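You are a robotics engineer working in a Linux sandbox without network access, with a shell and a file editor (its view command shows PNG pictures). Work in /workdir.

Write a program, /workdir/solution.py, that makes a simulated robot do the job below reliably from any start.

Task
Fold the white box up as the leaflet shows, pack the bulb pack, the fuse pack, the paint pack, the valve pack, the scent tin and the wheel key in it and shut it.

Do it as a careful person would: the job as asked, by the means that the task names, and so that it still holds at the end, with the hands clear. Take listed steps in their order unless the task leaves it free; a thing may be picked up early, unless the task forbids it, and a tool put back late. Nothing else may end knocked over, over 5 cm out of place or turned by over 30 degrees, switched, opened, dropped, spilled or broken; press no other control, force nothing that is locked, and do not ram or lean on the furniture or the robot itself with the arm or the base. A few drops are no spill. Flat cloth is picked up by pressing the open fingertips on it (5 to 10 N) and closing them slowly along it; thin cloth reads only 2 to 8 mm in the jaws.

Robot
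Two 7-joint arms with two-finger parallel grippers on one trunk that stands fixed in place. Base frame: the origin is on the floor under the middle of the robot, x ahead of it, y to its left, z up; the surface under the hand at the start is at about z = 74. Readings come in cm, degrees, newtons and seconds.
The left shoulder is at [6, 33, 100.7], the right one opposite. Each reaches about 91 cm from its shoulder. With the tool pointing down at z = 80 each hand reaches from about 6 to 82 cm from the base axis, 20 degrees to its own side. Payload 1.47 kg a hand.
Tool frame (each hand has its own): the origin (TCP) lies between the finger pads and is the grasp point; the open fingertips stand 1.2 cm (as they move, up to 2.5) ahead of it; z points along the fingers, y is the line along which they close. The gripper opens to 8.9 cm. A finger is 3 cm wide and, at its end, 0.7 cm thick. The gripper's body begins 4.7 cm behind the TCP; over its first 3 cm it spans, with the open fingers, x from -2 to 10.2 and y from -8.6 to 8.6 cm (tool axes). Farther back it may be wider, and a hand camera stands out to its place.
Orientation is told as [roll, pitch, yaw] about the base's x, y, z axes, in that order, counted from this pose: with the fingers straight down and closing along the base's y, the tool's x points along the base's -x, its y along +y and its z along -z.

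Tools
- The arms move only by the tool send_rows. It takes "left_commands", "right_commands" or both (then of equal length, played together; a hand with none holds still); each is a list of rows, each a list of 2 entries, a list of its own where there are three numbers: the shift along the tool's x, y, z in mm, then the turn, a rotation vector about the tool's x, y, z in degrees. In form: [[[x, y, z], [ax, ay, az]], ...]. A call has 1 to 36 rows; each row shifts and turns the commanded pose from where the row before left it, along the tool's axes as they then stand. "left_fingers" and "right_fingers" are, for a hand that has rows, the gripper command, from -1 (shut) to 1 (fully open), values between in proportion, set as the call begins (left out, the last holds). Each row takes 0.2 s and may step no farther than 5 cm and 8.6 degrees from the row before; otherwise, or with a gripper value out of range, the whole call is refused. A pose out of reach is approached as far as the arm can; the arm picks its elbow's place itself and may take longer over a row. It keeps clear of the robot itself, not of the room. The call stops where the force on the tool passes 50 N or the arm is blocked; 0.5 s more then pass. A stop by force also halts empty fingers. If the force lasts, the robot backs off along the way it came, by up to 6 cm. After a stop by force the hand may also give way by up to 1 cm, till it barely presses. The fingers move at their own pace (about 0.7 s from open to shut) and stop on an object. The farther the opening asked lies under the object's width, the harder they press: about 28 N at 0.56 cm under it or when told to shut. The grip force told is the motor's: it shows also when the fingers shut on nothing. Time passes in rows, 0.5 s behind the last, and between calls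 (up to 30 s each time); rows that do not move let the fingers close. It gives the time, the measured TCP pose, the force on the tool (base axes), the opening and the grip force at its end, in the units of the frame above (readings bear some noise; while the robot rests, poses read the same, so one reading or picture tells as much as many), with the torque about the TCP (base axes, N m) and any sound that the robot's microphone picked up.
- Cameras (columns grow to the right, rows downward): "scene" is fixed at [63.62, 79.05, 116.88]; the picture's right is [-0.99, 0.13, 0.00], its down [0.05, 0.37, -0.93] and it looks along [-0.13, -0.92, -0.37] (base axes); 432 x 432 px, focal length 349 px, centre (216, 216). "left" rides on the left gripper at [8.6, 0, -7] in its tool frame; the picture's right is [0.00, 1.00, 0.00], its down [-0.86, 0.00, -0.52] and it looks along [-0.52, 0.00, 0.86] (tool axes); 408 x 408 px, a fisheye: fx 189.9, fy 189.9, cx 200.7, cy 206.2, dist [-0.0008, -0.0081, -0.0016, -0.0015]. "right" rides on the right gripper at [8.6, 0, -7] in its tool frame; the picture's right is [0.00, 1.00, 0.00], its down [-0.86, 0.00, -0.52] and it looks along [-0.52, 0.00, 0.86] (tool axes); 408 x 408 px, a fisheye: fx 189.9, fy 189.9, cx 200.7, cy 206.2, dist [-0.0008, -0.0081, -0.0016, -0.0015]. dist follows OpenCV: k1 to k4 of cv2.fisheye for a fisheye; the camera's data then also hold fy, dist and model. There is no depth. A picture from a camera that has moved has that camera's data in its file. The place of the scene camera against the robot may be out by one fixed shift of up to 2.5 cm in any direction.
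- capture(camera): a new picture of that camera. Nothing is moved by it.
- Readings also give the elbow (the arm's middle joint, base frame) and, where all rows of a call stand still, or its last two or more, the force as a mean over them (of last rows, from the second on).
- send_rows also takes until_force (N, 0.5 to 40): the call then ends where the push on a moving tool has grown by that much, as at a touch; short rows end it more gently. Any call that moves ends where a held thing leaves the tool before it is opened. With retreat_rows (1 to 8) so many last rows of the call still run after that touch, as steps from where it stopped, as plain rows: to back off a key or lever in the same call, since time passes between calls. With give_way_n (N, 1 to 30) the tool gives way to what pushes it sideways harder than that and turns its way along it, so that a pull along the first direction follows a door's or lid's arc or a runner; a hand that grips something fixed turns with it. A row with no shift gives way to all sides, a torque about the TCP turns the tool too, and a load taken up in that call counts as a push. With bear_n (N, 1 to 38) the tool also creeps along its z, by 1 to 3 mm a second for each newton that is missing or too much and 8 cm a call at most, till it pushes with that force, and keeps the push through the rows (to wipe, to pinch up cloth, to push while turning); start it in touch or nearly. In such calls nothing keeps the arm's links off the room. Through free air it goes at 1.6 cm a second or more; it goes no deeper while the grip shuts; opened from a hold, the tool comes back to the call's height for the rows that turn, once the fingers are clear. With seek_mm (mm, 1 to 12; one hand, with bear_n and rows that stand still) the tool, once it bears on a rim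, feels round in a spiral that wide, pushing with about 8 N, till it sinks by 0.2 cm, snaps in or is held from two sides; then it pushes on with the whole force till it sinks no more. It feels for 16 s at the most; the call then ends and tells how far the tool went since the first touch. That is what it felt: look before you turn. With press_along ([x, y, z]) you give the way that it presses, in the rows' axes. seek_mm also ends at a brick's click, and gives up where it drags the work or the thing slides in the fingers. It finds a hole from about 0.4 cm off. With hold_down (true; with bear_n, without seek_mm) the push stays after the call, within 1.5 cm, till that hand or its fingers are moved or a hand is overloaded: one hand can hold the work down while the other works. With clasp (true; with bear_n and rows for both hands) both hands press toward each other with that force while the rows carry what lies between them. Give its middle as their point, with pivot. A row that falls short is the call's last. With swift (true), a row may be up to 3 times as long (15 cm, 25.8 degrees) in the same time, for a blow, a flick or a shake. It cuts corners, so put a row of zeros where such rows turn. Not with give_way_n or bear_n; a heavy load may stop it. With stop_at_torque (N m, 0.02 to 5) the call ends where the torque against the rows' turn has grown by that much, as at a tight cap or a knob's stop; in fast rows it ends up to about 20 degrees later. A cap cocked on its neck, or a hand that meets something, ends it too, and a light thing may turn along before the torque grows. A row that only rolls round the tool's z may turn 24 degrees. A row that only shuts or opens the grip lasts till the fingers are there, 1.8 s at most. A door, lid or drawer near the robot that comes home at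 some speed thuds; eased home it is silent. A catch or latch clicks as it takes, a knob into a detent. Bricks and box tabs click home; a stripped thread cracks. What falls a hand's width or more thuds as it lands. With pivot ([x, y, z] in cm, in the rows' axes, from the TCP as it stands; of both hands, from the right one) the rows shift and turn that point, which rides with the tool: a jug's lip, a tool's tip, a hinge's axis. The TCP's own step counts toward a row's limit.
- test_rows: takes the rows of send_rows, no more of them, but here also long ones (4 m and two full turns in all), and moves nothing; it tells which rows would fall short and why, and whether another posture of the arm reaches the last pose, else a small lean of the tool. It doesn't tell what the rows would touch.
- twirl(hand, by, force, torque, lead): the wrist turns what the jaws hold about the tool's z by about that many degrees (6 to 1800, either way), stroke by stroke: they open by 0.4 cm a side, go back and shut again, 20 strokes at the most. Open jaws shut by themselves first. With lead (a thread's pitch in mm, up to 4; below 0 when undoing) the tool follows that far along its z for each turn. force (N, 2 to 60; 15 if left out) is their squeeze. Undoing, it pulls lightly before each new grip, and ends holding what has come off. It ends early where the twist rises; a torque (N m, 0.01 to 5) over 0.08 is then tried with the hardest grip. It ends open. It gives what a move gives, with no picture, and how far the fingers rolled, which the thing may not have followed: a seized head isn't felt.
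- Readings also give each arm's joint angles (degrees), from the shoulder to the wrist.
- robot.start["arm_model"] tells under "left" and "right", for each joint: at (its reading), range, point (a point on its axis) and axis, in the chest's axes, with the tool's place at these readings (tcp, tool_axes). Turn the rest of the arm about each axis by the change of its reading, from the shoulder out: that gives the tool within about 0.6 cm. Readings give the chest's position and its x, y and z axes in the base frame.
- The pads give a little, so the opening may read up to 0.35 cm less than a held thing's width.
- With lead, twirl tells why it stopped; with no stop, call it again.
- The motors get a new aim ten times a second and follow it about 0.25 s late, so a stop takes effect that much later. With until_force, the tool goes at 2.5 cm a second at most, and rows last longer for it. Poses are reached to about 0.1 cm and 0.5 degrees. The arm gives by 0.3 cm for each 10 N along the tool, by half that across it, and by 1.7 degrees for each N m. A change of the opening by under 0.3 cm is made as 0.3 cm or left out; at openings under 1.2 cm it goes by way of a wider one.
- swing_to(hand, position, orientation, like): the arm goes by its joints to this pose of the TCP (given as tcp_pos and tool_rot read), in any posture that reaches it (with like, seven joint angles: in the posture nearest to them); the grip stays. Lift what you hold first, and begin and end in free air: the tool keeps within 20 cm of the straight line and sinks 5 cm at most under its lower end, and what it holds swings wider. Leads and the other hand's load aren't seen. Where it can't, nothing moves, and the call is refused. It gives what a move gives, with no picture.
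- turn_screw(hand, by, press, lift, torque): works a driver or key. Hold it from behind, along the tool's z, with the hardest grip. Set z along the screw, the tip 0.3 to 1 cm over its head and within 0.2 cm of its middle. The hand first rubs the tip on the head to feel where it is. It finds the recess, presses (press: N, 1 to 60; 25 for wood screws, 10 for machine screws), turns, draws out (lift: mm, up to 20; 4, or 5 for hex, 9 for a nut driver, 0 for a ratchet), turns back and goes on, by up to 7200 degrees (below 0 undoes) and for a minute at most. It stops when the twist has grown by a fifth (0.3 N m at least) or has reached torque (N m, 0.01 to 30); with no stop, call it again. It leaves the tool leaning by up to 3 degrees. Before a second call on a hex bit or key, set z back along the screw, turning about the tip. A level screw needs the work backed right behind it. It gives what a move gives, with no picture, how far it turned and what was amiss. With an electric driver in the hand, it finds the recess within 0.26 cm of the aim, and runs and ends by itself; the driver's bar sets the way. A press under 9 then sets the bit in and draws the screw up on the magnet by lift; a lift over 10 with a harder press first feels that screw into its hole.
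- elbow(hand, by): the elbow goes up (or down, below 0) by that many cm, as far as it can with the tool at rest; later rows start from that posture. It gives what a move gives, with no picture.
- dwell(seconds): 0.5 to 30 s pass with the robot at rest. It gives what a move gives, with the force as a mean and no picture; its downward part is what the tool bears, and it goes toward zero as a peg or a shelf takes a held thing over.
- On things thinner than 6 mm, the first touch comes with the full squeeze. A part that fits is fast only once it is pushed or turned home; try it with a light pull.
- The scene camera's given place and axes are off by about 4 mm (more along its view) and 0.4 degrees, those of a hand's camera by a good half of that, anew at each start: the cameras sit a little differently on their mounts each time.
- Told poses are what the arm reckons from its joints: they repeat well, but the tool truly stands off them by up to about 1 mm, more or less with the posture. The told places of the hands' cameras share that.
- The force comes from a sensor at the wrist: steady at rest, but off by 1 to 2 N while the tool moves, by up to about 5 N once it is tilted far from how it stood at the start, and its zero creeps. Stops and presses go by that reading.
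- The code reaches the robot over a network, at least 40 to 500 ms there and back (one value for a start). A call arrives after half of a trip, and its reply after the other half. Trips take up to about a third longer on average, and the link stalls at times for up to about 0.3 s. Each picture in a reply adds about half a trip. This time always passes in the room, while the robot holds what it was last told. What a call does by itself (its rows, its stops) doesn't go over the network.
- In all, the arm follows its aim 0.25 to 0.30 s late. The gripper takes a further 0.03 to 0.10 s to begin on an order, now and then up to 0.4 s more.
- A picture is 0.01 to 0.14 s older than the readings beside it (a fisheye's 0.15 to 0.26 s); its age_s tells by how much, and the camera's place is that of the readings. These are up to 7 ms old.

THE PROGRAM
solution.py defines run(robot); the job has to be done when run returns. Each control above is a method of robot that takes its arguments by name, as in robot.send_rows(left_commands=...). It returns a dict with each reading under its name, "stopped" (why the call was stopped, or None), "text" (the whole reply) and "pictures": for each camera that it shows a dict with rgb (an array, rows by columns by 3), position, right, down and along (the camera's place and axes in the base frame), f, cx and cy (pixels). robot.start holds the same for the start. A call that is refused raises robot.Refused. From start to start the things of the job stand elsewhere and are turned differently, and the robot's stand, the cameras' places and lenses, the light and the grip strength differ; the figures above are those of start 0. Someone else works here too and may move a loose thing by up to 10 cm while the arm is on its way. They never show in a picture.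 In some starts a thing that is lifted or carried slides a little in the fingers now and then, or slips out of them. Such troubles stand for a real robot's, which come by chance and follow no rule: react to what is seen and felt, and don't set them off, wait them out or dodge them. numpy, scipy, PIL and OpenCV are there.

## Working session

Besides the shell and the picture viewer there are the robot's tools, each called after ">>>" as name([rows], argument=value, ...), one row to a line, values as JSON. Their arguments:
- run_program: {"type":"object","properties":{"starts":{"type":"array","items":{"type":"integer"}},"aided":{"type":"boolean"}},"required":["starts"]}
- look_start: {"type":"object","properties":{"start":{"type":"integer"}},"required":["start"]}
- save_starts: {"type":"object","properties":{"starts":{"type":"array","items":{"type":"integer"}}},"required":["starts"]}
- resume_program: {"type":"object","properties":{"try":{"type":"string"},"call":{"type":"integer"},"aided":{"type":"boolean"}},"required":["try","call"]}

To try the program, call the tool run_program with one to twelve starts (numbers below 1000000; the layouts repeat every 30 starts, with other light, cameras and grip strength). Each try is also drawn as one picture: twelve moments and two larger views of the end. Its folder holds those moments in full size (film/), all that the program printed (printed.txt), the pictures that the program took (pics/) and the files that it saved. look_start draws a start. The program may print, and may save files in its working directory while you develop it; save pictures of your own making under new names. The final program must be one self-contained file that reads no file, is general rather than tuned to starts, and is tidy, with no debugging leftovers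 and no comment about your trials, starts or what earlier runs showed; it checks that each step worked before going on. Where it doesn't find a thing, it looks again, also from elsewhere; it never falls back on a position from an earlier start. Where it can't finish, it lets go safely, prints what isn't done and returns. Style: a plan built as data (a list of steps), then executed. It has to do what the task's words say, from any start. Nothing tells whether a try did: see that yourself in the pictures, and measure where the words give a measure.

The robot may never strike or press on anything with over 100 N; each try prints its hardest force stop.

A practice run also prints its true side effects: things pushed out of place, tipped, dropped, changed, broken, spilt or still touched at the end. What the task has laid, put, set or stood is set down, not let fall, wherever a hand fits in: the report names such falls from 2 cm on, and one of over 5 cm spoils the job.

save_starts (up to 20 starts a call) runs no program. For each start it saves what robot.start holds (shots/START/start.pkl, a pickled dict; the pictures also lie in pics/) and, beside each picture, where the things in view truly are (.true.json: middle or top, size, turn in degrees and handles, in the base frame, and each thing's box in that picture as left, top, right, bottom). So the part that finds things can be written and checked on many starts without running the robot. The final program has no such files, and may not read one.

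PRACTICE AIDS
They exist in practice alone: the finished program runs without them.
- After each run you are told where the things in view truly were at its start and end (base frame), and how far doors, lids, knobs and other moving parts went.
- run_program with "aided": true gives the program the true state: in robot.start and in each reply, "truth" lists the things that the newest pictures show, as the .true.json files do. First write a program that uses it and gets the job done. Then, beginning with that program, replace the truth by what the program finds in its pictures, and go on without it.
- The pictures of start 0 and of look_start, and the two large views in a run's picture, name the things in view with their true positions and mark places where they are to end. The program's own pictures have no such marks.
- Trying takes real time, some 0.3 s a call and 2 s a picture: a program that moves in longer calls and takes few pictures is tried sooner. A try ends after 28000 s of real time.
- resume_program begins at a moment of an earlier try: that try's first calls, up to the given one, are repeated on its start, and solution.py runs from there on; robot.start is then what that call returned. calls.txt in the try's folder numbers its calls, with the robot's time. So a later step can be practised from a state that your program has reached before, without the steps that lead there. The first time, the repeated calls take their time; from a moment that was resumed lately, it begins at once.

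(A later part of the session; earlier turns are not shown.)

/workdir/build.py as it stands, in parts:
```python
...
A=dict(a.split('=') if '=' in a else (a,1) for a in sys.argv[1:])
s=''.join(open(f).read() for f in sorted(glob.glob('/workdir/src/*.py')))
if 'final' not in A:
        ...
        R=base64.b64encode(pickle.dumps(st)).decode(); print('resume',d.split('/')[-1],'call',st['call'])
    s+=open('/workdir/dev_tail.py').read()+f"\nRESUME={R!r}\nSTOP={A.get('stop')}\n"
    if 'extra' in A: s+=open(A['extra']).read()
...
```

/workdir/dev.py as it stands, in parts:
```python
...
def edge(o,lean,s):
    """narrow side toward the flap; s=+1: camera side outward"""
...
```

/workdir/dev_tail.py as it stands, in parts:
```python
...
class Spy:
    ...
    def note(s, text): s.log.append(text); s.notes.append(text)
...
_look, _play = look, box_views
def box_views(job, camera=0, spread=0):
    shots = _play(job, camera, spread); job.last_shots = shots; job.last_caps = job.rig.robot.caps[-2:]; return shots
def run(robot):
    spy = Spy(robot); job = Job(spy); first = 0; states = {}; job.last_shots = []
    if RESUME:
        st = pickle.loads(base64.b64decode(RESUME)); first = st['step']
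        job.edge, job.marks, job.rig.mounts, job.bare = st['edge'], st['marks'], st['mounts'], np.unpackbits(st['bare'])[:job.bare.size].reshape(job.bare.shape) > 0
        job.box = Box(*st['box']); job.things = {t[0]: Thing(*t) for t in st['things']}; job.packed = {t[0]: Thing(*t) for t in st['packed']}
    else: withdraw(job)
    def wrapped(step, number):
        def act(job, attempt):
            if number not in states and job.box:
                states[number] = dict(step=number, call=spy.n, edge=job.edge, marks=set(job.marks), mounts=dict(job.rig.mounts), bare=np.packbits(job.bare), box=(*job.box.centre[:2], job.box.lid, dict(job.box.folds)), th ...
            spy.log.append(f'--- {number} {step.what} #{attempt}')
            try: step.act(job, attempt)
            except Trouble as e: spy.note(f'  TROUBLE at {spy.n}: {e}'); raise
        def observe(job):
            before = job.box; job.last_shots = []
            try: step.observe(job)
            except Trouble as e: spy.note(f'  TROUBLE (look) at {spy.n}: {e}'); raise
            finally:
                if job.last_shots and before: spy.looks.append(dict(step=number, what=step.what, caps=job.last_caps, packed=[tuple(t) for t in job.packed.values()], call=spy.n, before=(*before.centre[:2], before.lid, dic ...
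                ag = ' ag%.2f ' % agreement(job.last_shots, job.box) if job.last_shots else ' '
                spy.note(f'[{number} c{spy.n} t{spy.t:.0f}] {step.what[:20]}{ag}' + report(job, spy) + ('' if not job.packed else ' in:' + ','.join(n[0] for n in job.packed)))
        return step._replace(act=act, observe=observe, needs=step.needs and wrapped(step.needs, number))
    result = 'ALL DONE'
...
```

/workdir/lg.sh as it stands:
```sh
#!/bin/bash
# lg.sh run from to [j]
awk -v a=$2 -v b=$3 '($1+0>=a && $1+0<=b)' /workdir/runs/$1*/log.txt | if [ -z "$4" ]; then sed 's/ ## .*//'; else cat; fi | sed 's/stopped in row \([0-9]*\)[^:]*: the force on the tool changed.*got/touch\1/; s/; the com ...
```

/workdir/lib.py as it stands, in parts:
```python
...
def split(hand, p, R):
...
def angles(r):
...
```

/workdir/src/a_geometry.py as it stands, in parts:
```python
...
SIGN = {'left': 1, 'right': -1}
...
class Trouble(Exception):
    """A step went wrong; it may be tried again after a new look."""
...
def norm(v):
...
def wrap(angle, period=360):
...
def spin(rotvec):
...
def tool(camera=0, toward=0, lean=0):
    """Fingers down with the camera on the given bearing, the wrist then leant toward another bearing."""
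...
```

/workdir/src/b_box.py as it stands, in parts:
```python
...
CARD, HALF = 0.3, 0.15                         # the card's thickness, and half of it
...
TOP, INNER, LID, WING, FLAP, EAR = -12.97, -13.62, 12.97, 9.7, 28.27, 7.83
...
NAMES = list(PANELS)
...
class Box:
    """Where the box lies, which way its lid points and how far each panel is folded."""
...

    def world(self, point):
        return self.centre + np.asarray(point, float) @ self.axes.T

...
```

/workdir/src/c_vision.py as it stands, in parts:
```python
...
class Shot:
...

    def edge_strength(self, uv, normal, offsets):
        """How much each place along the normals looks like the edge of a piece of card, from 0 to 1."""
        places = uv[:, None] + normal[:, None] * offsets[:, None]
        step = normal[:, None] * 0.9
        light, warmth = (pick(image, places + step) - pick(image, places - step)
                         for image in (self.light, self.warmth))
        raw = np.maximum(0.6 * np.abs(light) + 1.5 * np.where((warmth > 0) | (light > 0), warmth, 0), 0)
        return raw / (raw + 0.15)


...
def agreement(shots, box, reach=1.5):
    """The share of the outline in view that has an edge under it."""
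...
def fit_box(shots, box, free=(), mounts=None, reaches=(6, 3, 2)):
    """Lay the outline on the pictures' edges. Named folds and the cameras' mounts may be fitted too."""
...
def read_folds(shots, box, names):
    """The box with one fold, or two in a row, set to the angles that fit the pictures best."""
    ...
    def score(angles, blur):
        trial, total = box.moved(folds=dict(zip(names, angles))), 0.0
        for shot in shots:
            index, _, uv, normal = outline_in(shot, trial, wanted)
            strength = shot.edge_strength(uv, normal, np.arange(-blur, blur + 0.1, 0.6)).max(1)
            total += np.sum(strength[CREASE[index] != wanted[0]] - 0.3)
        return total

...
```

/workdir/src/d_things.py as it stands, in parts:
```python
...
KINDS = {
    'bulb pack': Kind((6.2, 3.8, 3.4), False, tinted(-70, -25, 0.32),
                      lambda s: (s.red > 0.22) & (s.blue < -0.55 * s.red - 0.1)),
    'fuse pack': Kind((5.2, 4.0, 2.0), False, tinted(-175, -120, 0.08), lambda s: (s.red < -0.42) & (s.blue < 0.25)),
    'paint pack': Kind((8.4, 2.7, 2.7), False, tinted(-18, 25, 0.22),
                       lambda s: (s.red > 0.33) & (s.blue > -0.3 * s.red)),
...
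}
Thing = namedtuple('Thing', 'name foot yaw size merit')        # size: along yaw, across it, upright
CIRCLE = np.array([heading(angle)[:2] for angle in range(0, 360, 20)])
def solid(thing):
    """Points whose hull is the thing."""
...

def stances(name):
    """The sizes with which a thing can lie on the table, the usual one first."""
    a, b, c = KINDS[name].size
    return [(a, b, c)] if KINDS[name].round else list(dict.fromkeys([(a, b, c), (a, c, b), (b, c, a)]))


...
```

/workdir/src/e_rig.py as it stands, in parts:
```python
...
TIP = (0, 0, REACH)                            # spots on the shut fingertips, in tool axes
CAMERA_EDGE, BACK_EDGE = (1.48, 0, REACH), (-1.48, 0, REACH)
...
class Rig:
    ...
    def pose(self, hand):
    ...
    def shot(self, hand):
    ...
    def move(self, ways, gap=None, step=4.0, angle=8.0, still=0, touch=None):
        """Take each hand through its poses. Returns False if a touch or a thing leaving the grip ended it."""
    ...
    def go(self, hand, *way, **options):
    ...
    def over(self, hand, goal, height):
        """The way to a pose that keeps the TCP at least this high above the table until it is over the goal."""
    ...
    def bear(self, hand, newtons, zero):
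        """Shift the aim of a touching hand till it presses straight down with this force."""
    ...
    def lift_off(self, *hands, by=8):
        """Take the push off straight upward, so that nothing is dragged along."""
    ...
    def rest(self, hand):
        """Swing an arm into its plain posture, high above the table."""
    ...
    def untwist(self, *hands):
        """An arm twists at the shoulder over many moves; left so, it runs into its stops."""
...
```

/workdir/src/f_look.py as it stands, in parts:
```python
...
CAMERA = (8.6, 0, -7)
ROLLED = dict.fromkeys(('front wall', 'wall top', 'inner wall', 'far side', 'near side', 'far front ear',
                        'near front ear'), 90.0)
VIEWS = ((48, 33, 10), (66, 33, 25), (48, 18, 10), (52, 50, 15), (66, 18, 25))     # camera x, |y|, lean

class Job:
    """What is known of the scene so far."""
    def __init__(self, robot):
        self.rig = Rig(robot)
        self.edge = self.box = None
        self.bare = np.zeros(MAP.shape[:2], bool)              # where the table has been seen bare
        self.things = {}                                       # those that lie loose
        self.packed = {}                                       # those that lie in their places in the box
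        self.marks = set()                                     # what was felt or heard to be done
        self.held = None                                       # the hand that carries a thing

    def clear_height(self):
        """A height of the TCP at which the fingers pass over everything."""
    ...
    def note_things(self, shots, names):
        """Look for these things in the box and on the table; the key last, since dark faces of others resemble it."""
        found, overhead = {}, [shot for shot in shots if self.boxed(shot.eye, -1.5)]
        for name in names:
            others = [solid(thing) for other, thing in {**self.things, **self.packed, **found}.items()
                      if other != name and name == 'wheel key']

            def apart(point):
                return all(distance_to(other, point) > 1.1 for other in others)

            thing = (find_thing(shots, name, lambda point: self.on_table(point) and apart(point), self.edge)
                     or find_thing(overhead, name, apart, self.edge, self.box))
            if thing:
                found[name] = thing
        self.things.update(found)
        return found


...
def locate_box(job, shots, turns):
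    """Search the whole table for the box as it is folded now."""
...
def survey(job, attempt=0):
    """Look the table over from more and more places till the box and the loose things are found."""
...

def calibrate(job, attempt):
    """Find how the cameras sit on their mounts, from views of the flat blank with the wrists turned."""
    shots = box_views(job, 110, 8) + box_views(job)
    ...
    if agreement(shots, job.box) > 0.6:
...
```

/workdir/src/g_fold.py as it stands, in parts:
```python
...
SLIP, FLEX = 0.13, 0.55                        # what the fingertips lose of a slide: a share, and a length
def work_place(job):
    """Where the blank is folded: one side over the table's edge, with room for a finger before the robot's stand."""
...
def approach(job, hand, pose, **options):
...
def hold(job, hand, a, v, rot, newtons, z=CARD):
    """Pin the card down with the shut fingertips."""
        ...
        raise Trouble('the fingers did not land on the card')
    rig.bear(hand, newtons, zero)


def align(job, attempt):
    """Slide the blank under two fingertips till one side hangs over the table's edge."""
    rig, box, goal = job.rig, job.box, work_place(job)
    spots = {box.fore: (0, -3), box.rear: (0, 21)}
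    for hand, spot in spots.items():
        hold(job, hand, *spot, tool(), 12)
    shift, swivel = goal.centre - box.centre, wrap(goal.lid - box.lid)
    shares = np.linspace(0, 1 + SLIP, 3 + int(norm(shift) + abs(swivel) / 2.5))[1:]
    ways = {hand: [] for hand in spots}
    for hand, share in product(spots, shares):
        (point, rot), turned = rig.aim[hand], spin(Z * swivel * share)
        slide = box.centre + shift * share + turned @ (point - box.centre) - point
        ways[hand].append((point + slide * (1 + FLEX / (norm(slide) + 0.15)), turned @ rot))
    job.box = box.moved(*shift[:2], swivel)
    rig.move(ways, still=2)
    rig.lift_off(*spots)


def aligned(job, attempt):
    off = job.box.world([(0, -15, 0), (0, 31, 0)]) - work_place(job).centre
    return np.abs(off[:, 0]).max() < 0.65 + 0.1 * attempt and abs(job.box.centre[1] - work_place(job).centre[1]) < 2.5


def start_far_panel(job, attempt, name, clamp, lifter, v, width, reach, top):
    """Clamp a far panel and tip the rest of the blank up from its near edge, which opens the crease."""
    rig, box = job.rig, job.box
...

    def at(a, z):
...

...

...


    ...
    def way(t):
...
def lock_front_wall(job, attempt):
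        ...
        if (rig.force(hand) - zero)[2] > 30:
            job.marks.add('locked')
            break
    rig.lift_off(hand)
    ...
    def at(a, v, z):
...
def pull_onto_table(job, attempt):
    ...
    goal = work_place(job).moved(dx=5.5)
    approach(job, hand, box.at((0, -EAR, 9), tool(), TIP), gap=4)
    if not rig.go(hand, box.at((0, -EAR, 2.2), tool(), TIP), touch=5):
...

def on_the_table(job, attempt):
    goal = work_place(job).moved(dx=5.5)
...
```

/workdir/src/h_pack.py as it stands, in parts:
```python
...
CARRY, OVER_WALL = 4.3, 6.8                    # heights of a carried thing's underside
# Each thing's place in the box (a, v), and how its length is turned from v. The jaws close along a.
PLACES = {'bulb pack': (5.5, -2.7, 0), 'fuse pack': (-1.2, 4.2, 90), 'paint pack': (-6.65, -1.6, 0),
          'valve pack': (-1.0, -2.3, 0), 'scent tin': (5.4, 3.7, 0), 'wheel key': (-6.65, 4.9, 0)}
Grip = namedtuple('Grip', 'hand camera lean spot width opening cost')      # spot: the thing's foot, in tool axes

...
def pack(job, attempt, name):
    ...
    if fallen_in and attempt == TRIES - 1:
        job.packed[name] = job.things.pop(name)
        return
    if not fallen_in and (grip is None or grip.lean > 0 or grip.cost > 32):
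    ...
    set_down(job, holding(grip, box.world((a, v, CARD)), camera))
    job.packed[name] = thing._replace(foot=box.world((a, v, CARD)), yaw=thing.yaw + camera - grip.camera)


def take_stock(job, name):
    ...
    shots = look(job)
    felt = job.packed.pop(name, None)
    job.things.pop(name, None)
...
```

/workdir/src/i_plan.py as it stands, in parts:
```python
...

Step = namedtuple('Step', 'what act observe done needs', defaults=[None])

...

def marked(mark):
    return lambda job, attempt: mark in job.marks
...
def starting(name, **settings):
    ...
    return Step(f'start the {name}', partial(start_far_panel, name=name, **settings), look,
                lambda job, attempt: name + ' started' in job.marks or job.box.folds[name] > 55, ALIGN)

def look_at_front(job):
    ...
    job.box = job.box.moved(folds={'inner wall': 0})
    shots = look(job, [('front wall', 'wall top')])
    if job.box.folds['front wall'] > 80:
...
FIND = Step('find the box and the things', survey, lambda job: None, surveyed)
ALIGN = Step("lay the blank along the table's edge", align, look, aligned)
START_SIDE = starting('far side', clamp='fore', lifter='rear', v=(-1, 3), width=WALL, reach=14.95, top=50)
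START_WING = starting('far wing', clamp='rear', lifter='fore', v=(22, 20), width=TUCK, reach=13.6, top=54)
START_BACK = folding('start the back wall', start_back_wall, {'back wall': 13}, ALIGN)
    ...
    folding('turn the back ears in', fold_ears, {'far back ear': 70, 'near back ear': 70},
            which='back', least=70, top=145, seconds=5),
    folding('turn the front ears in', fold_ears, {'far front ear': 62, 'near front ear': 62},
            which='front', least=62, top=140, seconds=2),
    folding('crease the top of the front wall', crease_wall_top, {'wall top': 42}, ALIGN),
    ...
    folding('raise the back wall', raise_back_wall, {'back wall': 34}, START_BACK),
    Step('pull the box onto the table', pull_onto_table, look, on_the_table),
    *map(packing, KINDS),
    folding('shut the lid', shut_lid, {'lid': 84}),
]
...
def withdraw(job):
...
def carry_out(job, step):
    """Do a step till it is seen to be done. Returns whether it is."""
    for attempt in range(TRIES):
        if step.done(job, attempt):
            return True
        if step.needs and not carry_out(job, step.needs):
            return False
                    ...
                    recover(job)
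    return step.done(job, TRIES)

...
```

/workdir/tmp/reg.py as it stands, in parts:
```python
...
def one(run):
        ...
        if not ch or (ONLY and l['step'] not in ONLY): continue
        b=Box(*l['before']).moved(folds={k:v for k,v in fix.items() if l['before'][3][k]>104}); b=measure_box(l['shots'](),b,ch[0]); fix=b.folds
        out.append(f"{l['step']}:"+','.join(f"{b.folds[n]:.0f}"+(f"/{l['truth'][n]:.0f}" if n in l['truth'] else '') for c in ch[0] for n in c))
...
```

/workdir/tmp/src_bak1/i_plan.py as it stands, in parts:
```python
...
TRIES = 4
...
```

```bash
cd /workdir; python - <<'EOF'
import pickle,glob,re,numpy as np
for d in sorted(glob.glob('runs/052*')):
    cur=None
    for l in open(d+'/log.txt'):
        if l.startswith('---'): cur=' '.join(l.split()[2:-1])[:24]
        for h,m in re.findall(r'(\w)J\[([^\]]*)\]',l):
            J=[int(x) for x in m.split(',')]
            if (J[3]>170 or abs(J[0])>130 or abs(J[6])>155) and h+'*' in l: print(d[5:],cur,l.split()[0],h,re.search(h+r'\* p(\[[^\]]*\])',l)[1],J)
EOF
grep -n 'near wing' -A3 runs/050_start14/notes.txt | head; W=220 ./lg.sh 050_start14 40 40
```

```text
052_start30 turn the front ears in 174 r [28.41, -18.93, 85.33] [17, -37, 10, 171, 25, 44, 8]
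052_start30 fold the near wing in 312 l [23.94, 13.86, 85.37] [85, -48, -25, 176, -62, 54, 107]
052_start30 fold the near wing in 317 l [26.07, 13.83, 73.39] [83, 2, -34, 166, -109, 23, 156]
052_start30 fold the near wing in 324 l [27.46, 13.87, 85.25] [79, -42, -30, 174, -68, 47, 104]
052_start30 start the back wall 359 l [24.63, 13.25, 87.02] [83, -46, -16, 176, -63, 55, 113]
052_start30 start the back wall 363 l [31.07, 6.3, 72.85] [79, 15, -22, 151, -103, 27, 158]
052_start30 pack the bulb pack 401 r [53.22, -11.95, 84.42] [153, -29, -124, 114, -31, 52, 135]
052_start30 pack the bulb pack 402 r [53.25, -11.94, 79.18] [158, -34, -131, 115, -36, 46, 138]
052_start30 pack the bulb pack 403 r [53.24, -11.94, 77.97] [159, -36, -132, 115, -38, 45, 139]
052_start30 pack the bulb pack 404 r [53.24, -11.94, 77.97] [159, -36, -132, 115, -38, 45, 139]
052_start30 pack the bulb pack 405 r [53.17, -11.92, 86.96] [151, -27, -122, 113, -28, 55, 133]
052_start32 roll the front wall over 211 l [42.34, 21.74, 100.02] [136, 32, -129, 129, 25, 74, -4]
052_start32 roll the front wall over 214 l [42.29, 21.72, 105.05] [137, 32, -133, 122, 23, 82, -3]
052_start32 fold the near wing in 260 r [29.06, -15.1, 85.26] [59, -38, -16, 175, -62, 35, 94]
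052_start32 fold the near wing in 265 r [31.31, -15.09, 73.25] [50, 6, -12, 160, -120, 20, 156]
052_start32 start the back wall 308 r [29.58, -12.87, 87.03] [52, -36, 1, 173, -61, 33, 103]
052_start33 fold the near wing in 296 l [34.47, 15.15, 85.32] [5, -32, 42, 174, -2, 10, 48]
052_start34 fold the near wing in 254 l [24.05, 13.94, 85.45] [76, -46, -16, 177, -56, 48, 102]
052_start34 fold the near wing in 266 l [27.62, 13.95, 85.32] [68, -39, -19, 174, -61, 40, 99]
052_start34 start the back wall 288 l [24.76, 12.45, 86.97] [74, -42, -6, 175, -58, 48, 111]
052_start34 start the back wall 292 l [31.39, 5.6, 72.83] [62, 15, -5, 150, -102, 31, 156]
052_start35 fold the near wing in 339 l [23.95, 13.53, 85.17] [78, -44, -17, 176, -58, 48, 106]
052_start35 fold the near wing in 344 l [26.23, 13.49, 73.17] [67, 3, -17, 165, -108, 23, 156]
052_start35 fold the near wing in 352 l [27.45, 13.52, 85.07] [70, -37, -20, 174, -63, 40, 102]
052_start35 start the back wall 374 l [24.57, 12.03, 87.08] [74, -40, -5, 174, -57, 48, 111]
052_start35 start the back wall 378 l [31.14, 5.22, 72.87] [62, 15, -4, 150, -101, 31, 156]
052_start35 start the back wall 426 l [24.55, 12.99, 87.02] [74, -44, -6, 176, -57, 49, 110]
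052_start35 start the back wall 430 l [31.1, 6.2, 72.8] [62, 14, -5, 151, -103, 31, 157]
052_start49 None 1 l [42.49, 27.34, 105.08] [31, -23, -18, 124, -7, 77, -164]
8:[12 c57 t773] fold the near wing i ag0.80 (6.1 8.3 270.3) nW=116
9-[13 c72 t806] fold the flap in ag0.77 (6.3 8.4 269.7) FL=59
10-ALL DONE
40 t=732 l p[31.71, 10.01, 90.95] F[-0.3, 0.1, 0.3] g0.0/22.1 | r* p[19.15, -14.79, 85.18] F[0.5, 0.5, -0.5] g0.0/22.6 
```

```bash
cd /workdir; grep -rhoE '[^|]*(out of reach|would meet).*' runs/*/log.txt runs/*/printed.txt 2>/dev/null | sed 's/ ## .*//' | cut -c1-420 | sort | uniq | awk 'NR%3==1' | head -14
```

```text
   !! 5 right hand out of reach, approached as far as the arm can: row 32 (row 32: joint 2, 7 at its end (1 is at the shoulder); short by 0.2 cm and 3.0 degrees)
  !! 289 left hand out of reach, approached as far as the arm can: row 1 (row 1: joint 1 at its end (1 is at the shoulder); short by 0.8 cm and 4.0 degrees)
  !! 471 left hand out of reach, approached as far as the arm can: row 17 (row 17: joint 1 at its end (1 is at the shoulder); short by 1.4 cm and 1.0 degrees)
  !! 519 left hand out of reach, approached as far as the arm can: row 17 (row 17: joint 1 at its end (1 is at the shoulder); short by 1.5 cm and 0.0 degrees)
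  !! 73 right hand out of reach, approached as far as the arm can: row 13 (row 13: the arm would meet the robot's body; short by 0.8 cm and 0.0 degrees)
  TROUBLE at 360: a pose is out of reach
  TROUBLE at 519: a pose is out of reach
  TROUBLE at 73: a pose is out of reach
 r p[41.85, -42.08, 100.91] F[0.1, -0.5, 0.2] g0.0/15.6 left hand out of reach, approached as far as the arm can: row 17 (row 17: joint 1 at its end (1 is at the shoulder); short by 1.8 cm and 1.0 degrees)
 r p[41.88, -42.05, 100.87] F[0.3, -0.5, 0.1] g0.0/15.2 left hand out of reach, approached as far as the arm can: row 17 (row 17: joint 1 at its end (1 is at the shoulder); short by 1.4 cm and 1.0 degrees)
 r p[49.5, -14.14, 76.69] F[-0.4, -0.4, 17.5] g0.0/22.1 left hand out of reach, approached as far as the arm can: row 1 (row 1: joint 1 at its end (1 is at the shoulder); short by 1.2 cm and 6.0 degrees)
left hand out of reach, approached as far as the arm can: row 13 (row 13: the arm would meet the robot's body; short by 0.6 cm and 0.0 degrees)
```

```bash
cd /workdir; cat > tmp/ed.py <<'EOF'
import re
def sub(f,a,b,n=1):
    f='/workdir/'+f; s=open(f).read(); assert s.count(a)>=1,(f,a); assert n==0 or s.count(a)==n,(f,a,s.count(a)); open(f,'w').write(s.replace(a,b))
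def between(f,a,b,new):
    f='/workdir/'+f; s=open(f).read(); i=s.index(a); j=s.index(b,i) if b else len(s); open(f,'w').write(s[:i]+new+s[j:])
A,B,C,D,E,F,G,H,I=['src/'+n+'.py' for n in 'a_geometry b_box c_vision d_things e_rig f_look g_fold h_pack i_plan'.split()]
EOF
cat > tmp/x3.py <<'EOF'

def run(robot):
    spy = Spy(robot); job = Job(spy); rig = job.rig; withdraw(job)
    box = Box(37.4, -9, 90)
    def t(hand, *way):
        try: rig.go(hand, *way); ok = ''
        except Trouble: ok = ' / '.join(l for l in rig.reading['text'].split('\n') if not l.startswith(('t:', 'left_', 'right_', 'chest', 'picture')))
        print(hand, way[-1][0], rig.pose(hand)[0], rig.reading[hand + '_joint angles'], ok)
    rot = tool(0, 180, 30)
    t('left', box.at((-15.8, 23, 20), rot, CAMERA_EDGE))
    for dv in (0, 1.5, 3, 5, 7): t('left', box.at((-15.8, 23 + dv, 10), rot, CAMERA_EDGE))
    t('left', box.at((-15.8, 37, 10), rot, CAMERA_EDGE), box.at((-5, 20, 20), rot, CAMERA_EDGE))
    t('left', box.at((-5, 20, 25), rot, CAMERA_EDGE))
    rig.rest('left')
    rot = tool(0, -90, 12)
    t('right', box.at((-14, -11, 20), rot, TIP))
    for d in (0, 1.5, 3, 5): t('right', box.at((-14, -11 - d, 9), rot, TIP))
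EOF
python build.py extra=tmp/x3.py
```

```text
(no output)
```

>>> run_program(starts=[19])

```text
start 19: the program ran to its end; ended at 36 s after 19 calls; force stops 0; side effects: none; picture: runs/055_start19/film.png
truly, at the start (base frame, cm): white box middle [46.3, 3.4, 74.1], turned 25.0 degrees; bulb pack middle [54.0, -30.8, 75.7], turned 76.0 degrees; white box inside top [46.2, 3.6, 74.3], turned 25.0 degrees; fuse pack middle [63.4, -30.5, 75.0], turned -142.0 degrees; paint pack middle [43.9, -29.4, 75.3], turned 114.0 degrees; valve pack middle [77.3, 48.8, 75.1], turned 103.0 degrees; scent tin middle [44.2, 53.0, 75.3], turned -117.0 degrees; wheel key middle [43.3, 40.2, 75.8], turned 105.0 degrees; white box right lid wing middle [47.7, 27.3, 74.1], turned to 0.0 degrees (shut 90.0, open 0.0); white box right back ear middle [53.1, 18.3, 74.1], turned to 0.0 degrees (shut 90.0, open 0.0); white box lid middle [37.5, 22.1, 74.1], turned to -0.0 degrees (shut 90.0, open 0.0); white box back wall middle [41.8, 13.0, 74.1], turned to -0.0 degrees (shut 90.0, open 0.0); white box right side middle [57.7, 8.8, 74.1], turned to 0.0 degrees (shut 90.0, open 0.0); white box lid flap middle [33.3, 30.8, 74.1], turned to 0.0 degrees (shut 90.0, open 0.0); white box left lid wing middle [26.9, 17.4, 74.1], turned to 0.0 degrees (shut 90.0, open 0.0); white box left front ear middle [39.6, -11.6, 74.1], turned to -0.0 degrees (shut 90.0, open 0.0)
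truly, at the end (base frame, cm): white box middle [46.3, 3.4, 74.1], turned 25.0 degrees; bulb pack middle [54.0, -30.8, 75.7], turned 76.0 degrees; white box inside top [46.2, 3.6, 74.3], turned 25.0 degrees; fuse pack middle [63.4, -30.5, 75.0], turned -142.0 degrees; paint pack middle [43.9, -29.4, 75.3], turned 114.0 degrees; valve pack middle [77.3, 48.8, 75.1], turned 103.0 degrees; scent tin middle [44.2, 53.0, 75.3], turned -117.0 degrees; wheel key middle [43.3, 40.2, 75.8], turned 105.0 degrees; white box left front ear middle [39.6, -11.6, 74.1], turned to -0.0 degrees (shut 90.0, open 0.0); white box left side middle [35.0, -1.9, 74.1], turned to 0.0 degrees (shut 90.0, open 0.0); white box right lid wing middle [47.7, 27.3, 74.1], turned to 0.0 degrees (shut 90.0, open 0.0); white box right back ear middle [53.1, 18.3, 74.1], turned to 0.0 degrees (shut 90.0, open 0.0); white box lid middle [37.5, 22.1, 74.1], turned to -0.0 degrees (shut 90.0, open 0.0); white box back wall middle [41.8, 13.0, 74.1], turned to -0.0 degrees (shut 90.0, open 0.0); white box lid flap middle [33.3, 30.8, 74.1], turned to 0.0 degrees (shut 90.0, open 0.0); white box inner wall middle [53.2, -11.0, 74.1], turned to -0.0 degrees (shut 90.0, open 0.0)
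truly, parts that move: white box right lid wing turns from 90 (shut) to 0 (open) degrees: 0 at the start, 0 to 0 on the way, 0 at the end; white box right back ear turns from 90 (shut) to 0 (open) degrees: 0 at the start, 0 to 0 on the way, 0 at the end; white box lid turns from 90 (shut) to 0 (open) degrees: -0 at the start, -0 to -0 on the way, -0 at the end; white box back wall turns from 90 (shut) to 0 (open) degrees: -0 at the start, -0 to -0 on the way, -0 at the end; white box right side turns from 90 (shut) to 0 (open) degrees: 0 at the start, 0 to 0 on the way, 0 at the end; white box lid flap turns from 90 (shut) to 0 (open) degrees: 0 at the start, 0 to 0 on the way, 0 at the end; white box left lid wing turns from 90 (shut) to 0 (open) degrees: 0 at the start, 0 to 0 on the way, 0 at the end; white box left front ear turns from 90 (shut) to 0 (open) degrees: -0 at the start, -0 to -0 on the way, -0 at the end
left [19.08 14.   95.41] [19.09 14.07 95.42] [42.0, -77.5, 38.1, 169.9, 13.0, 66.3, 54.0] 
left [19.08 14.   85.41] [19.06 14.03 85.41] [120.1, -64.3, -42.2, 176.3, -67.7, 82.9, 124.8] 
left [19.08 15.5  85.41] [19.05 15.57 85.42] [115.8, -70.7, -39.4, 179.6, -66.4, 85.4, 121.3] 
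left [19.08 17.   85.41] [18.99 16.95 85.48] [124.4, -87.7, -46.6, 181.3, -71.6, 103.6, 123.1] 
left [19.08 19.   85.41] [18.96 18.17 85.54] [143.1, -116.0, -54.7, 181.3, -79.7, 137.4, 128.6] left hand out of reach, approached as far as the arm can: row 1 (row 1: joint 2, 4 at its end (1 is at the shoulder); short by 0.8 cm and 0.0 degrees) / left joints allow a turn about the tool's z of: [300.0, -40.0]
left [19.08 21.   85.41] [18.99 18.3  85.64] [143.1, -116.0, -54.0, 181.4, -79.1, 137.5, 128.7] left hand out of reach, approached as far as the arm can: row 1 (row 1: joint 2, 4 at its end (1 is at the shoulder); short by 2.7 cm and 0.0 degrees) / left joints allow a turn about the tool's z of: [300.0, -40.0]
left [29.88 11.   95.41] [19.   18.45 85.63] [143.3, -115.6, -54.0, 180.9, -78.3, 137.5, 129.4] left hand out of reach, approached as far as the arm can: row 1 (row 1: joint 2, 4 at its end (1 is at the shoulder); short by 3.0 cm and 0.0 degrees) / left joints allow a turn about the tool's z of: [300.0, -40.0]
left [ 29.88  11.   100.41] [ 29.8   10.99 100.47] [147.2, -87.7, -41.8, 148.0, -75.8, 125.6, 110.0] 
right [ 23.4  -20.52  96.43] [ 23.36 -20.61  96.35] [20.9, -63.5, 2.5, 163.8, 13.5, 75.4, 18.7] 
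right [ 23.4  -20.52  85.43] [ 23.39 -20.65  85.35] [23.1, -56.4, 4.0, 179.3, 17.6, 53.4, 14.9] 
right [ 23.4  -22.02  85.43] [ 23.41 -22.14  85.38] [20.1, -59.4, 1.9, 180.3, 15.5, 55.7, 12.3] 
right [ 23.4  -23.52  85.43] [ 23.36 -23.66  85.37] [16.9, -62.0, -0.2, 181.0, 13.2, 58.2, 9.6] 
right [ 23.4  -25.52  85.43] [ 23.4  -25.6   85.36] [7.4, -63.8, 4.2, 181.1, 17.6, 61.8, 0.6]
```

```bash
cd /workdir; cat > jl.sh <<'EOF'
#!/bin/bash
# jl.sh run from to hand(l|r): pose and joints of one hand
awk -v a=$2 -v b=$3 '($1+0>=a && $1+0<=b)' /workdir/runs/$1*/log.txt | grep -E "$4\* p|swing_to" | sed -E "s/^([0-9]+) .* $4\*? p(\[[^]]*\]).*## ([a-z_]+).* $4J(\[[^]]*\] E\[[^]]*\]).*/\1 \3 \2 \4/"
EOF
chmod +x jl.sh; ./jl.sh 052_start30 380 410 r; echo; ./jl.sh 052_start32 176 216 l
```

```text
381 send_rows [41.24, -6.39, 84.42] [74, 1, -42, 142, 48, 31, -9] E[11, -30, 130]
382 send_rows [36.69, -10.81, 90.99] [61, -14, -24, 141, -8, 53, 42] E[6, -36, 130]
385 send_rows [42.33, -16.76, 85.46] [57, -4, -33, 141, -4, 42, 27] E[10, -33, 130]
386 send_rows [42.31, -16.72, 78.67] [56, 8, -31, 144, 7, 30, 19] E[13, -28, 129]
387 send_rows [42.31, -16.73, 78.69] [56, 7, -31, 144, 7, 30, 19] E[13, -28, 129]
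388 send_rows [47.74, -16.93, 78.71] [55, 16, -33, 133, 16, 34, 10] E[16, -24, 128]
389 send_rows [47.74, -16.93, 78.72] [55, 16, -33, 133, 16, 34, 10] E[16, -24, 128]
390 send_rows [47.67, -16.98, 86.75] [58, 4, -37, 131, 3, 46, 18] E[12, -29, 130]
391 send_rows [42.15, -11.11, 90.99] [59, -5, -28, 132, -3, 53, 34] E[9, -33, 130]
395 send_rows [37.55, -40.97, 87.04] [40, -33, -55, 152, -34, 53, 26] E[-2, -45, 127]
397 send_rows [46.28, -43.31, 82.12] [95, -13, -110, 138, -19, 39, 13] E[12, -41, 129]
398 send_rows [46.27, -43.25, 77.67] [106, -21, -122, 139, -33, 34, 23] E[14, -44, 127]
399 send_rows [46.24, -43.26, 77.68] [106, -21, -122, 139, -33, 34, 23] E[14, -44, 127]
400 send_rows [46.25, -43.25, 82.0] [95, -12, -110, 139, -19, 39, 13] E[12, -41, 129]
401 send_rows [53.22, -11.95, 84.42] [153, -29, -124, 114, -31, 52, 135] E[23, -37, 125]
402 send_rows [53.25, -11.94, 79.18] [158, -34, -131, 115, -36, 46, 138] E[26, -36, 123]
403 send_rows [53.24, -11.94, 77.97] [159, -36, -132, 115, -38, 45, 139] E[26, -37, 122]
404 send_rows [53.24, -11.94, 77.97] [159, -36, -132, 115, -38, 45, 139] E[26, -37, 122]
405 send_rows [53.17, -11.92, 86.96] [151, -27, -122, 113, -28, 55, 133] E[22, -37, 126]
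406 send_rows [42.1, -11.07, 91.05] [112, -23, -76, 131, -27, 58, 52] E[14, -41, 128]
409 send_rows [41.99, -11.05, 104.99] [105, -28, -60, 114, -24, 81, 52] E[13, -43, 128]
410 swing_to [46.02, -22.04, 104.92] [15, -12, 0, 117, 0, 76, 15] E[5, -33, 130]

178 send_rows [37.76, 30.68, 73.85] [36, 19, -48, 149, 68, 53, -70] E[19, 29, 127]
179 send_rows [46.06, 19.41, 79.58] [47, 15, -42, 138, 66, 50, -47] E[16, 27, 128]
181 send_rows [46.17, 26.99, 83.71] [41, 8, -49, 137, 52, 56, -44] E[14, 31, 129]
183 send_rows [42.57, 22.03, 99.95] [40, -20, -21, 130, -8, 68, 23] E[3, 38, 130]
186 send_rows [49.91, 24.86, 81.16] [36, 26, -48, 127, 71, 73, -57] E[21, 27, 125]
191 send_rows [49.98, 17.38, 81.26] [43, 23, -43, 129, 75, 65, -51] E[19, 25, 126]
192 send_rows [50.0, 16.46, 81.04] [55, 20, -46, 130, 65, 51, -38] E[17, 24, 127]
193 send_rows [50.0, 16.08, 80.69] [62, 20, -48, 130, 55, 45, -27] E[16, 23, 127]
194 send_rows [50.0, 15.78, 80.24] [67, 22, -50, 129, 47, 42, -17] E[15, 22, 127]
195 send_rows [49.99, 15.68, 79.94] [72, 25, -53, 127, 39, 42, -8] E[15, 20, 126]
196 send_rows [50.01, 15.59, 79.51] [77, 29, -56, 126, 36, 43, -3] E[14, 18, 125]
199 send_rows [50.02, 15.53, 79.14] [76, 30, -55, 126, 37, 42, -4] E[14, 18, 125]
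200 send_rows [50.04, 15.61, 78.16] [74, 30, -54, 126, 39, 41, -5] E[15, 17, 124]
201 send_rows [50.02, 15.82, 77.67] [74, 31, -53, 126, 39, 41, -6] E[15, 17, 124]
204 send_rows [50.02, 15.84, 77.67] [74, 31, -53, 126, 39, 41, -6] E[15, 17, 124]
206 send_rows [50.09, 16.01, 77.78] [73, 31, -53, 126, 39, 41, -6] E[15, 17, 124]
207 send_rows [50.07, 16.22, 77.78] [69, 28, -50, 127, 43, 40, -12] E[16, 19, 125]
208 send_rows [50.06, 16.03, 77.74] [73, 30, -52, 126, 38, 41, -5] E[15, 17, 124]
209 send_rows [50.07, 16.02, 77.75] [73, 31, -52, 126, 38, 41, -5] E[15, 17, 124]
210 send_rows [50.12, 16.05, 84.74] [83, 22, -64, 125, 27, 48, 2] E[12, 20, 127]
211 send_rows [42.34, 21.74, 100.02] [136, 32, -129, 129, 25, 74, -4] E[0, 22, 127]
214 send_rows [42.29, 21.72, 105.05] [137, 32, -133, 122, 23, 82, -3] E[0, 22, 128]
215 swing_to [46.01, 22.04, 105.01] [15, -12, 0, 116, 0, 76, 15] E[5, 33, 130]
216 send_rows [48.15, 16.31, 82.99] [17, 9, 4, 131, -1, 40, 23] E[15, 30, 129]
```

```bash
cd /workdir; cat tmp/t19.py; cat tmp/t20.py | head -30; nproc
```

```text
exec(open('/workdir/lk.py').read())
import sys
from multiprocessing import Pool
def strength(s,uv,normal,offsets,step,k):
    places=uv[:,None]+normal[:,None]*offsets[:,None]; st=normal[:,None]*step
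    light,warmth=(pick(im,places+st)-pick(im,places-st) for im in (s.light,s.warmth))
    raw=np.maximum(0.6*np.abs(light)+1.5*np.where((warmth>0)|(light>0),warmth,0),0)
    return raw/(raw+k)
VAR=[(0.9,.15,.3),(1.5,.15,.3),(1.5,.1,.3),(0.9,.07,.3),(1.5,.07,.4),(1.5,.07,.5),(0.9,.04,.45),(1.5,.04,.55)]
def one(run):
    L,P=looks(run); out=[]
    for step in (4,5,6):
        ls=[l for l in L if l['step']==step and not l['what'].startswith('lay')]
        if not ls: continue
        l=ls[0]; S=l['shots'](); b=Box(*l['after'])
        if b.folds['near side']>100: b=b.moved(folds={'near side':l['truth'].get('near side',80)})
        for name in ('far back ear','near back ear','far front ear','near front ear'):
            folded=step>=(5 if 'back' in name else 6); wanted=[NAMES.index(name)]; A=np.arange(0,100,2); sc=np.zeros((len(VAR),len(A)))
            for j,a in enumerate(A):
                for s in S:
                    idx,_,uv,n=outline_in(s,b.moved(folds={name:a}),wanted)
                    for i,(st,k,th) in enumerate(VAR):
                        if len(idx): sc[i,j]+=np.sum(strength(s,uv,n,np.arange(-.6,.7,.6),st,k).max(1)[CREASE[idx]!=wanted[0]]-th)
            good=(A>=70) if folded else (A<60)
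            out.append((run,step,name,folded,sc[:,good].max(1)-sc[:,~good].max(1)))
    return out
runs=[d.split('/')[-1] for a in ('049','052') for d in sorted(glob.glob('/workdir/runs/'+a+'*'))]
with Pool(2) as p: R=sum(p.map(one,runs),[])
for name in ('far back ear','near back ear','far front ear','near front ear'):
    for f in (True,False):
        M=np.array([r[4] for r in R if r[2]==name and r[3]==f]); print(name,f,len(M),'min',M.min(0).round(1),'med',np.median(M,0).round(1))
exec(open('/workdir/lk.py').read())
L,P=looks('052_start31'); l=L[2]; s=l['shots']()[0]
im=np.uint8(255*(np.array(Image.open(l['pics'][0]).convert('RGB'))/255)**0.45)[...,::-1]
k=5; im=cv2.resize(im,None,fx=k,fy=k,interpolation=cv2.INTER_CUBIC)
cam=np.array([8.6,0,-7]); ax=np.array([[0,1,0],[-.857,0,-.515],[-.515,0,.857]])
s.eye,s.axes=cam,ax
for sb in range(0,9):
    for w in range(-6,7):
        uv=s.project(np.array([1.3,w,2.48-sb]))*k+2
        cv2.circle(im,tuple(np.int32(uv)),2,(0,255,0) if w else (0,0,255),-1)
        if w==-3: cv2.putText(im,str(sb),tuple(np.int32(uv)),0,0.5,(0,255,255))
cv2.imwrite('tmp/m.png',im[1000:1700,500:1500])
2
```

```bash
cd /workdir; python - <<'EOF'
exec(open('tmp/ed.py').read())
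# vision
sub(C,'''    def edge_strength(self, uv, normal, offsets):
        """How much each place along the normals looks like the edge of a piece of card, from 0 to 1."""''','''    def edge_strength(self, uv, normal, offsets, faint=0.15):
        """How much each place along the normals looks like an edge of card, from 0 to 1; a faint step gives half."""''')
sub(C,"return raw / (raw + 0.15)","return raw / (raw + faint)")
sub(C,"""        trial, total = box.moved(folds=dict(zip(names, angles))), 0.0
""","""        trial, total = box.moved(folds=dict(zip(names, angles))), 0.015 * angles[-1]
""")
sub(C,"np.arange(-blur, blur + 0.1, 0.6)).max(1)","np.arange(-blur, blur + 0.1, 0.6), 0.07).max(1)")
sub(E,"> 35:","> 15:")
# things
sub(D,"""Thing = namedtuple(""","""# Each thing's place in the box (a, v), and how its length is turned from v. The jaws close along a.
PLACES = {'bulb pack': (5.5, -2.7, 0), 'fuse pack': (-1.2, 4.2, 90), 'paint pack': (-6.65, -1.6, 0),
          'valve pack': (-1.0, -2.3, 0), 'scent tin': (5.4, 3.7, 0), 'wheel key': (-6.65, 4.9, 0)}
Thing = namedtuple(""")
between(H,"# Each thing's place","Grip = ","")
sub(D,'''def stances(name):''','''def in_place(box, name):
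    a, v, angle = PLACES[name]
    return Thing(name, box.world((a, v, CARD)), box.lid + angle, KINDS[name].size, 1)


def stances(name):''')
sub(F,"self.packed = {}                                       #","self.packed = set()                                    #")
sub(F,"""            others = [solid(thing) for other, thing in {**self.things, **self.packed, **found}.items()
                      if other != name and name == 'wheel key']
""","""            known = {**self.things, **{other: in_place(self.box, other) for other in self.packed}, **found}
            others = [solid(thing) for other, thing in known.items() if other != name and name == 'wheel key']
""")
between(F,"def box_views","def calibrate",'''def box_views(job, camera=0, spread=0, close=None):
    """Pictures from over the front and over the lid, or from close on both sides of a line across the box."""
    rig, box = job.rig, job.box
    front = (3, -2 - spread, 24) if 'locked' in job.marks else (4, -13 - spread, 33)
    eyes = (front, (4, 27 + spread, 33)) if close is None else ((3, close - 11, 25), (3, close + 14, 25))
    poses = {box.fore: box.at(eyes[0], tool(camera), CAMERA), box.rear: box.at(eyes[1], tool(-camera), CAMERA)}
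    rig.move({hand: rig.over(hand, pose, job.clear_height()) for hand, pose in poses.items()}, gap=0, still=2)
    shots = [rig.shot(hand) for hand in poses]
    rig.untwist(*SIGN)
    return shots


def measure_box(shots, box, names):
    box = fit_box(shots, box, reaches=(10, 5, 3))
    for name in names:
        box = read_folds(shots, box, READ_TOGETHER.get(name, (name,)))
    bent = [name for name in NAMES if box.folds[name] > 8 and not (name in ROLLED and box.folds['inner wall'])]
    return fit_box(shots, box, bent, reaches=(4, 2, 2))


def look(job, folds=(), close=None):
    """Measure where the box is and read the named folds; from more places, if one seems short of its angle."""
    folds, shots = dict(folds), []
    for view in ((0, 0, close), (25, 4), (-25, 0)):
        new = box_views(job, *view)
        box = measure_box(new, job.box, folds)
        if agreement(new, box) < 0.55:
            other = measure_box(new, locate_box(job, new, np.arange(-48, 49, 4)), folds)
            box = max(box, other, key=lambda b: agreement(new, b))
        if agreement(new, box) > 0.4:
            shots = [shot for shot in shots if agreement([shot], box) > 0.4] + new
            moved = norm(box.centre - job.box.centre)
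            job.box = measure_box(shots, box, folds) if len(shots) > 2 else box
            if moved < 5 and job.box.folded(folds):
                break
    if not shots:
        raise Trouble('the box is not to be made out')
    return shots


def confirm(job):
    """Make sure, with the hands where they are, that nobody has moved the box since it was measured."""
    shots = [job.rig.shot(hand) for hand in SIGN]
    box = fit_box(shots, job.box, reaches=(8, 4, 2))
    job.rig.robot.note('   confirm %d: %.2f %s shift %.2f turn %.1f' % (job.rig.robot.n, agreement(shots, box), ' '.join('%.2f' % agreement([s], box) for s in shots), norm(box.centre - job.box.centre), box.lid - job.box.lid))


''')
sub(F,"VIEWS = (","""READ_TOGETHER = {'front wall': ('front wall', 'wall top'), 'wall top': ('front wall', 'wall top'),
                 'lid': ('back wall', 'lid')}
VIEWS = (""")
sub(B,'''    def world(self, point):''','''    def folded(self, folds):
        return all(self.folds[name] >= least for name, least in folds.items())

    def world(self, point):''')
# folding
sub(G,"""    rig.bear(hand, newtons, zero)

""","""    rig.bear(hand, newtons, zero)
    confirm(job)

""")
between(G,"def align(job","def start_far_panel",'''def align(job, attempt):
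    """Slide the blank under two fingertips till one side hangs over the table's edge."""
    rig, box, goal = job.rig, job.box, work_place(job)
    spots = {box.fore: (0, -3.5, 0), box.rear: (0, 25, 0)}
    travel = {hand: norm(goal.world(spot) - box.world(spot)) + 0.3 for hand, spot in spots.items()}
    for hand, spot in spots.items():           # the finger that the blank turns about presses less
        hold(job, hand, *spot[:2], tool(), 5 + 11 * travel[hand] / max(travel.values()))
    shift, swivel = goal.centre - box.centre, wrap(goal.lid - box.lid)
    shares = np.linspace(0, 1 + SLIP, 3 + int(norm(shift) + abs(swivel) / 2.5))[1:]
    ways = {hand: [] for hand in spots}
    for hand, share in product(spots, shares):
        (point, rot), turned = rig.aim[hand], spin(Z * swivel * share)
        slide = box.centre + shift * share + turned @ (point - box.centre) - point
        ways[hand].append((point + slide * (1 + FLEX / (norm(slide) + 0.15)), turned @ rot))
    job.box = box.moved(*shift[:2], swivel)
    rig.move(ways, still=2)
    rig.lift_off(*spots)


def aligned(job, attempt):
    off = job.box.world([(0, -15, 0), (0, 0, 0), (0, 31, 0)]) - work_place(job).centre
    return np.abs(off[:, 0]).max() < 0.65 + 0.1 * min(attempt, 4) and abs(off[1, 1]) < 2


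''')
sub(G,"""            job.marks.add('locked')
""","""            confirm(job)
            job.marks.add('locked')
""")
between(G,"    approach(job, hand, box.at((0, -EAR, 9)","def on_the_table",'''    approach(job, hand, box.at((0, -EAR, 9), tool(), TIP), gap=3)
    if not rig.go(hand, box.at((0, -EAR, 3), tool(), TIP), touch=5):
        raise Trouble('the fingers did not pass the front wall')
    rig.go(hand, gap=0.5, still=5)
    job.box = goal
    rig.go(hand, goal.at((0, -EAR, 3), tool(), TIP), step=1, angle=3)
    rig.go(hand, gap=3, still=3)
    rig.lift_off(hand)


''')
# packing
sub(H,"""        job.packed[name] = job.things.pop(name)
        return""","""        job.packed.add(job.things.pop(name).name)
        return""")
sub(H,"""    job.packed[name] = thing._replace(foot=box.world((a, v, CARD)), yaw=thing.yaw + camera - grip.camera)
""","""    job.packed.add(name)
""")
between(H,"    felt = job.packed.pop",None,'''    felt, place = name in job.packed, in_place(job.box, name)
    job.packed.discard(name)
    job.things.pop(name, None)
    if name not in job.note_things(shots, [name]):
        survey(job)
    if felt and norm(job.things.get(name, place).foot - place.foot) < 2:
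        job.things.pop(name, None)
        job.packed.add(name)
''')
# plan
between(I,"Step = named","def marked",'''Step = namedtuple('Step', 'what act observe done needs tries', defaults=[(), TRIES])


def folding(what, act, folds, needs=(), close=None, **settings):
    """A step that is done when the cameras see each named fold at its angle or more."""
    return Step(what, partial(act, **settings), partial(look, folds=folds, close=close),
                lambda job, attempt: job.box.folded(folds), needs)


def packing(name):
    return Step(f'pack the {name}', partial(pack, name=name), partial(take_stock, name=name),
                lambda job, attempt: name in job.packed, [PULL, FIND])


''')
s=open('/workdir/'+I).read()
s=s.replace("> 55, ALIGN)","> 55, [ALIGN])").replace("look(job, [('front wall', 'wall top')])","look(job, {'front wall': 0})")
s=s.replace("align, look, aligned)","align, look, aligned, tries=2 * TRIES)\nPULL = Step('pull the box onto the table', pull_onto_table, look, on_the_table)")
s=s.replace("    Step('pull the box onto the table', pull_onto_table, look, on_the_table),\n","    PULL,\n")
s=re.sub(r"(\}|\)), (ALIGN|START_SIDE|START_WING|START_BACK)([,)])",r"\1, [\2]\3",s)
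s=s.replace("which='back', least=70","close=EAR, which='back', least=70").replace("which='front', least=62","close=-EAR, which='front', least=62")
s=s.replace("{'lid': 84})","{'lid': 86}, [PULL])")
s=s.replace("for attempt in range(TRIES):","for attempt in range(step.tries):").replace("if step.needs and not carry_out(job, step.needs):","if not all(carry_out(job, needed) for needed in step.needs):").replace("step.done(job, TRIES)","step.done(job, step.tries)")
open('/workdir/'+I,'w').write(s)
# dev
sub('dev_tail.py',"def box_views(job, camera=0, spread=0):\n    shots = _play(job, camera, spread)","def box_views(job, *a):\n    shots = _play(job, *a)")
sub('dev_tail.py',"job.packed = {t[0]: Thing(*t) for t in st['packed']}","job.packed = {t if isinstance(t, str) else t[0] for t in st['packed']}")
sub('dev_tail.py',"[tuple(t) for t in job.packed.values()]","list(job.packed)",2)
sub('dev_tail.py',"needs=step.needs and wrapped(step.needs, number)","needs=[wrapped(n, number) for n in step.needs]")
EOF
sed -n 28,75p src/i_plan.py; python build.py
python - <<'EOF'
s=open('/workdir/tmp/reg.py').read()
s=s.replace("b=measure_box(l['shots'](),b,ch[0])","b=measure_box(l['shots'](),b,[c[-1] for c in ch[0]])")
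open('/workdir/tmp/reg.py','w').write(s)
EOF
time python tmp/reg.py 052
```

```text
def starting(name, **settings):
    """A step that opens a far crease a little. That is too little to be seen; the fold that follows shows it."""
    return Step(f'start the {name}', partial(start_far_panel, name=name, **settings), look,
                lambda job, attempt: name + ' started' in job.marks or job.box.folds[name] > 55, [ALIGN])


def look_at_front(job):
    """The front wall stays upright only when the inner wall is wedged behind it."""
    job.box = job.box.moved(folds={'inner wall': 0})
    shots = look(job, {'front wall': 0})
    if job.box.folds['front wall'] > 80:
        job.box = fit_box(shots, job.box.moved(folds=ROLLED), reaches=(4, 2, 2))


FIND = Step('find the box and the things', survey, lambda job: None, surveyed)
ALIGN = Step("lay the blank along the table's edge", align, look, aligned, tries=2 * TRIES)
PULL = Step('pull the box onto the table', pull_onto_table, look, on_the_table)
START_SIDE = starting('far side', clamp='fore', lifter='rear', v=(-1, 3), width=WALL, reach=14.95, top=50)
START_WING = starting('far wing', clamp='rear', lifter='fore', v=(22, 20), width=TUCK, reach=13.6, top=54)
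START_BACK = folding('start the back wall', start_back_wall, {'back wall': 13}, [ALIGN])
PLAN = [
    FIND,
    Step('make room for the folding', make_room, restock, room_made),
    Step('true up the cameras', calibrate, lambda job: None, marked('calibrated'), [ALIGN]),
    folding('fold the far side up', fold_far_panel, {'far side': 70}, [START_SIDE], name='far side', holder='rear',
            pin=(-1, 1, tool(60, 120, 20), 25), v=0, width=WALL, top=140, limit=10, seconds=20),
    folding('fold the near side up', fold_near_panel, {'near side': 70}, [ALIGN], name='near side',
            pin=(2, -1, tool(0, -70, 20), 25), v=2, width=WALL, top=140, limit=10, seconds=20),
    folding('turn the back ears in', fold_ears, {'far back ear': 70, 'near back ear': 70},
            close=EAR, which='back', least=70, top=145, seconds=5),
    folding('turn the front ears in', fold_ears, {'far front ear': 62, 'near front ear': 62},
            close=-EAR, which='front', least=62, top=140, seconds=2),
    folding('crease the top of the front wall', crease_wall_top, {'wall top': 42}, [ALIGN]),
    folding('raise the front wall', raise_front_wall, {'front wall': 35}, [ALIGN]),
    Step('roll the front wall over the ears', roll_front_wall, look_at_front,
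         lambda job, attempt: job.box.folds['inner wall'] > 80),
    Step('lock the front wall', lock_front_wall, look, marked('locked')),
    folding('fold the far wing in', fold_far_panel, {'far wing': 84}, [START_WING], name='far wing', holder='fore',
            pin=(-1, 21, tool(-60, -120, 20), 28), v=21.5, width=TUCK, top=153, limit=16, seconds=12),
    folding('fold the near wing in', fold_near_panel, {'near wing': 84}, [ALIGN], name='near wing',
            pin=(1, 21, tool(0, -80, 25), 28), v=23, width=TUCK, top=153, limit=16, seconds=12),
    folding('fold the flap in', fold_flap, {'flap': 40}, [ALIGN]),
    folding('raise the back wall', raise_back_wall, {'back wall': 34}, [START_BACK]),
    PULL,
    *map(packing, KINDS),
    folding('shut the lid', shut_lid, {'lid': 86}, [PULL]),
]

052_start30 3:83 4:82/82 5:82,84 6:97/79,75/76 7:1/0,55/56 8:49/48,55/52 11:95 12:87 13:54 14:20/20 14:42 22:88,94/95
052_start31 3:82 4:83/83 5:80,79 5:81,79 5:80,80 5:80,79
052_start32 3:83 4:82/82 5:84,88 6:76/76,75/78 7:88/-0,59/55 8:43/42,52/52 11:92 12:86 13:57 14:20/20 14:42 22:88,93/95
052_start33 3:82 4:83/83 5:81,82 6:77/79,77/78 7:-1/0,57/57 8:49/48,56/52 11:93 12:89 13:53 14:19 14:42 22:89,94/95
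052_start34 3:83 4:82/82 5:80,78 6:89/77,78/79 7:1/0,55/56 8:43/43,45/52 11:91 12:88 13:53 14:20/20 14:41 22:88,94/94
052_start35 3:82 4:84/84 5:82,80 6:78/80,85/79 7:3/0,53/57 8:2/0,54/57 8:51/51,53/52 11:90 12:89 13:53 14:95 14:23/23 14:42 22:87,95/95
052_start44 3:81 4:83/83 5:86,84 5:86,87 5:86,88 5:86,87
052_start49 3:82 4:82/82 5:81,81 5:81,83 5:81,83 5:81,83
real	0m33.132s
user	1m2.526s
sys	0m0.473s
```

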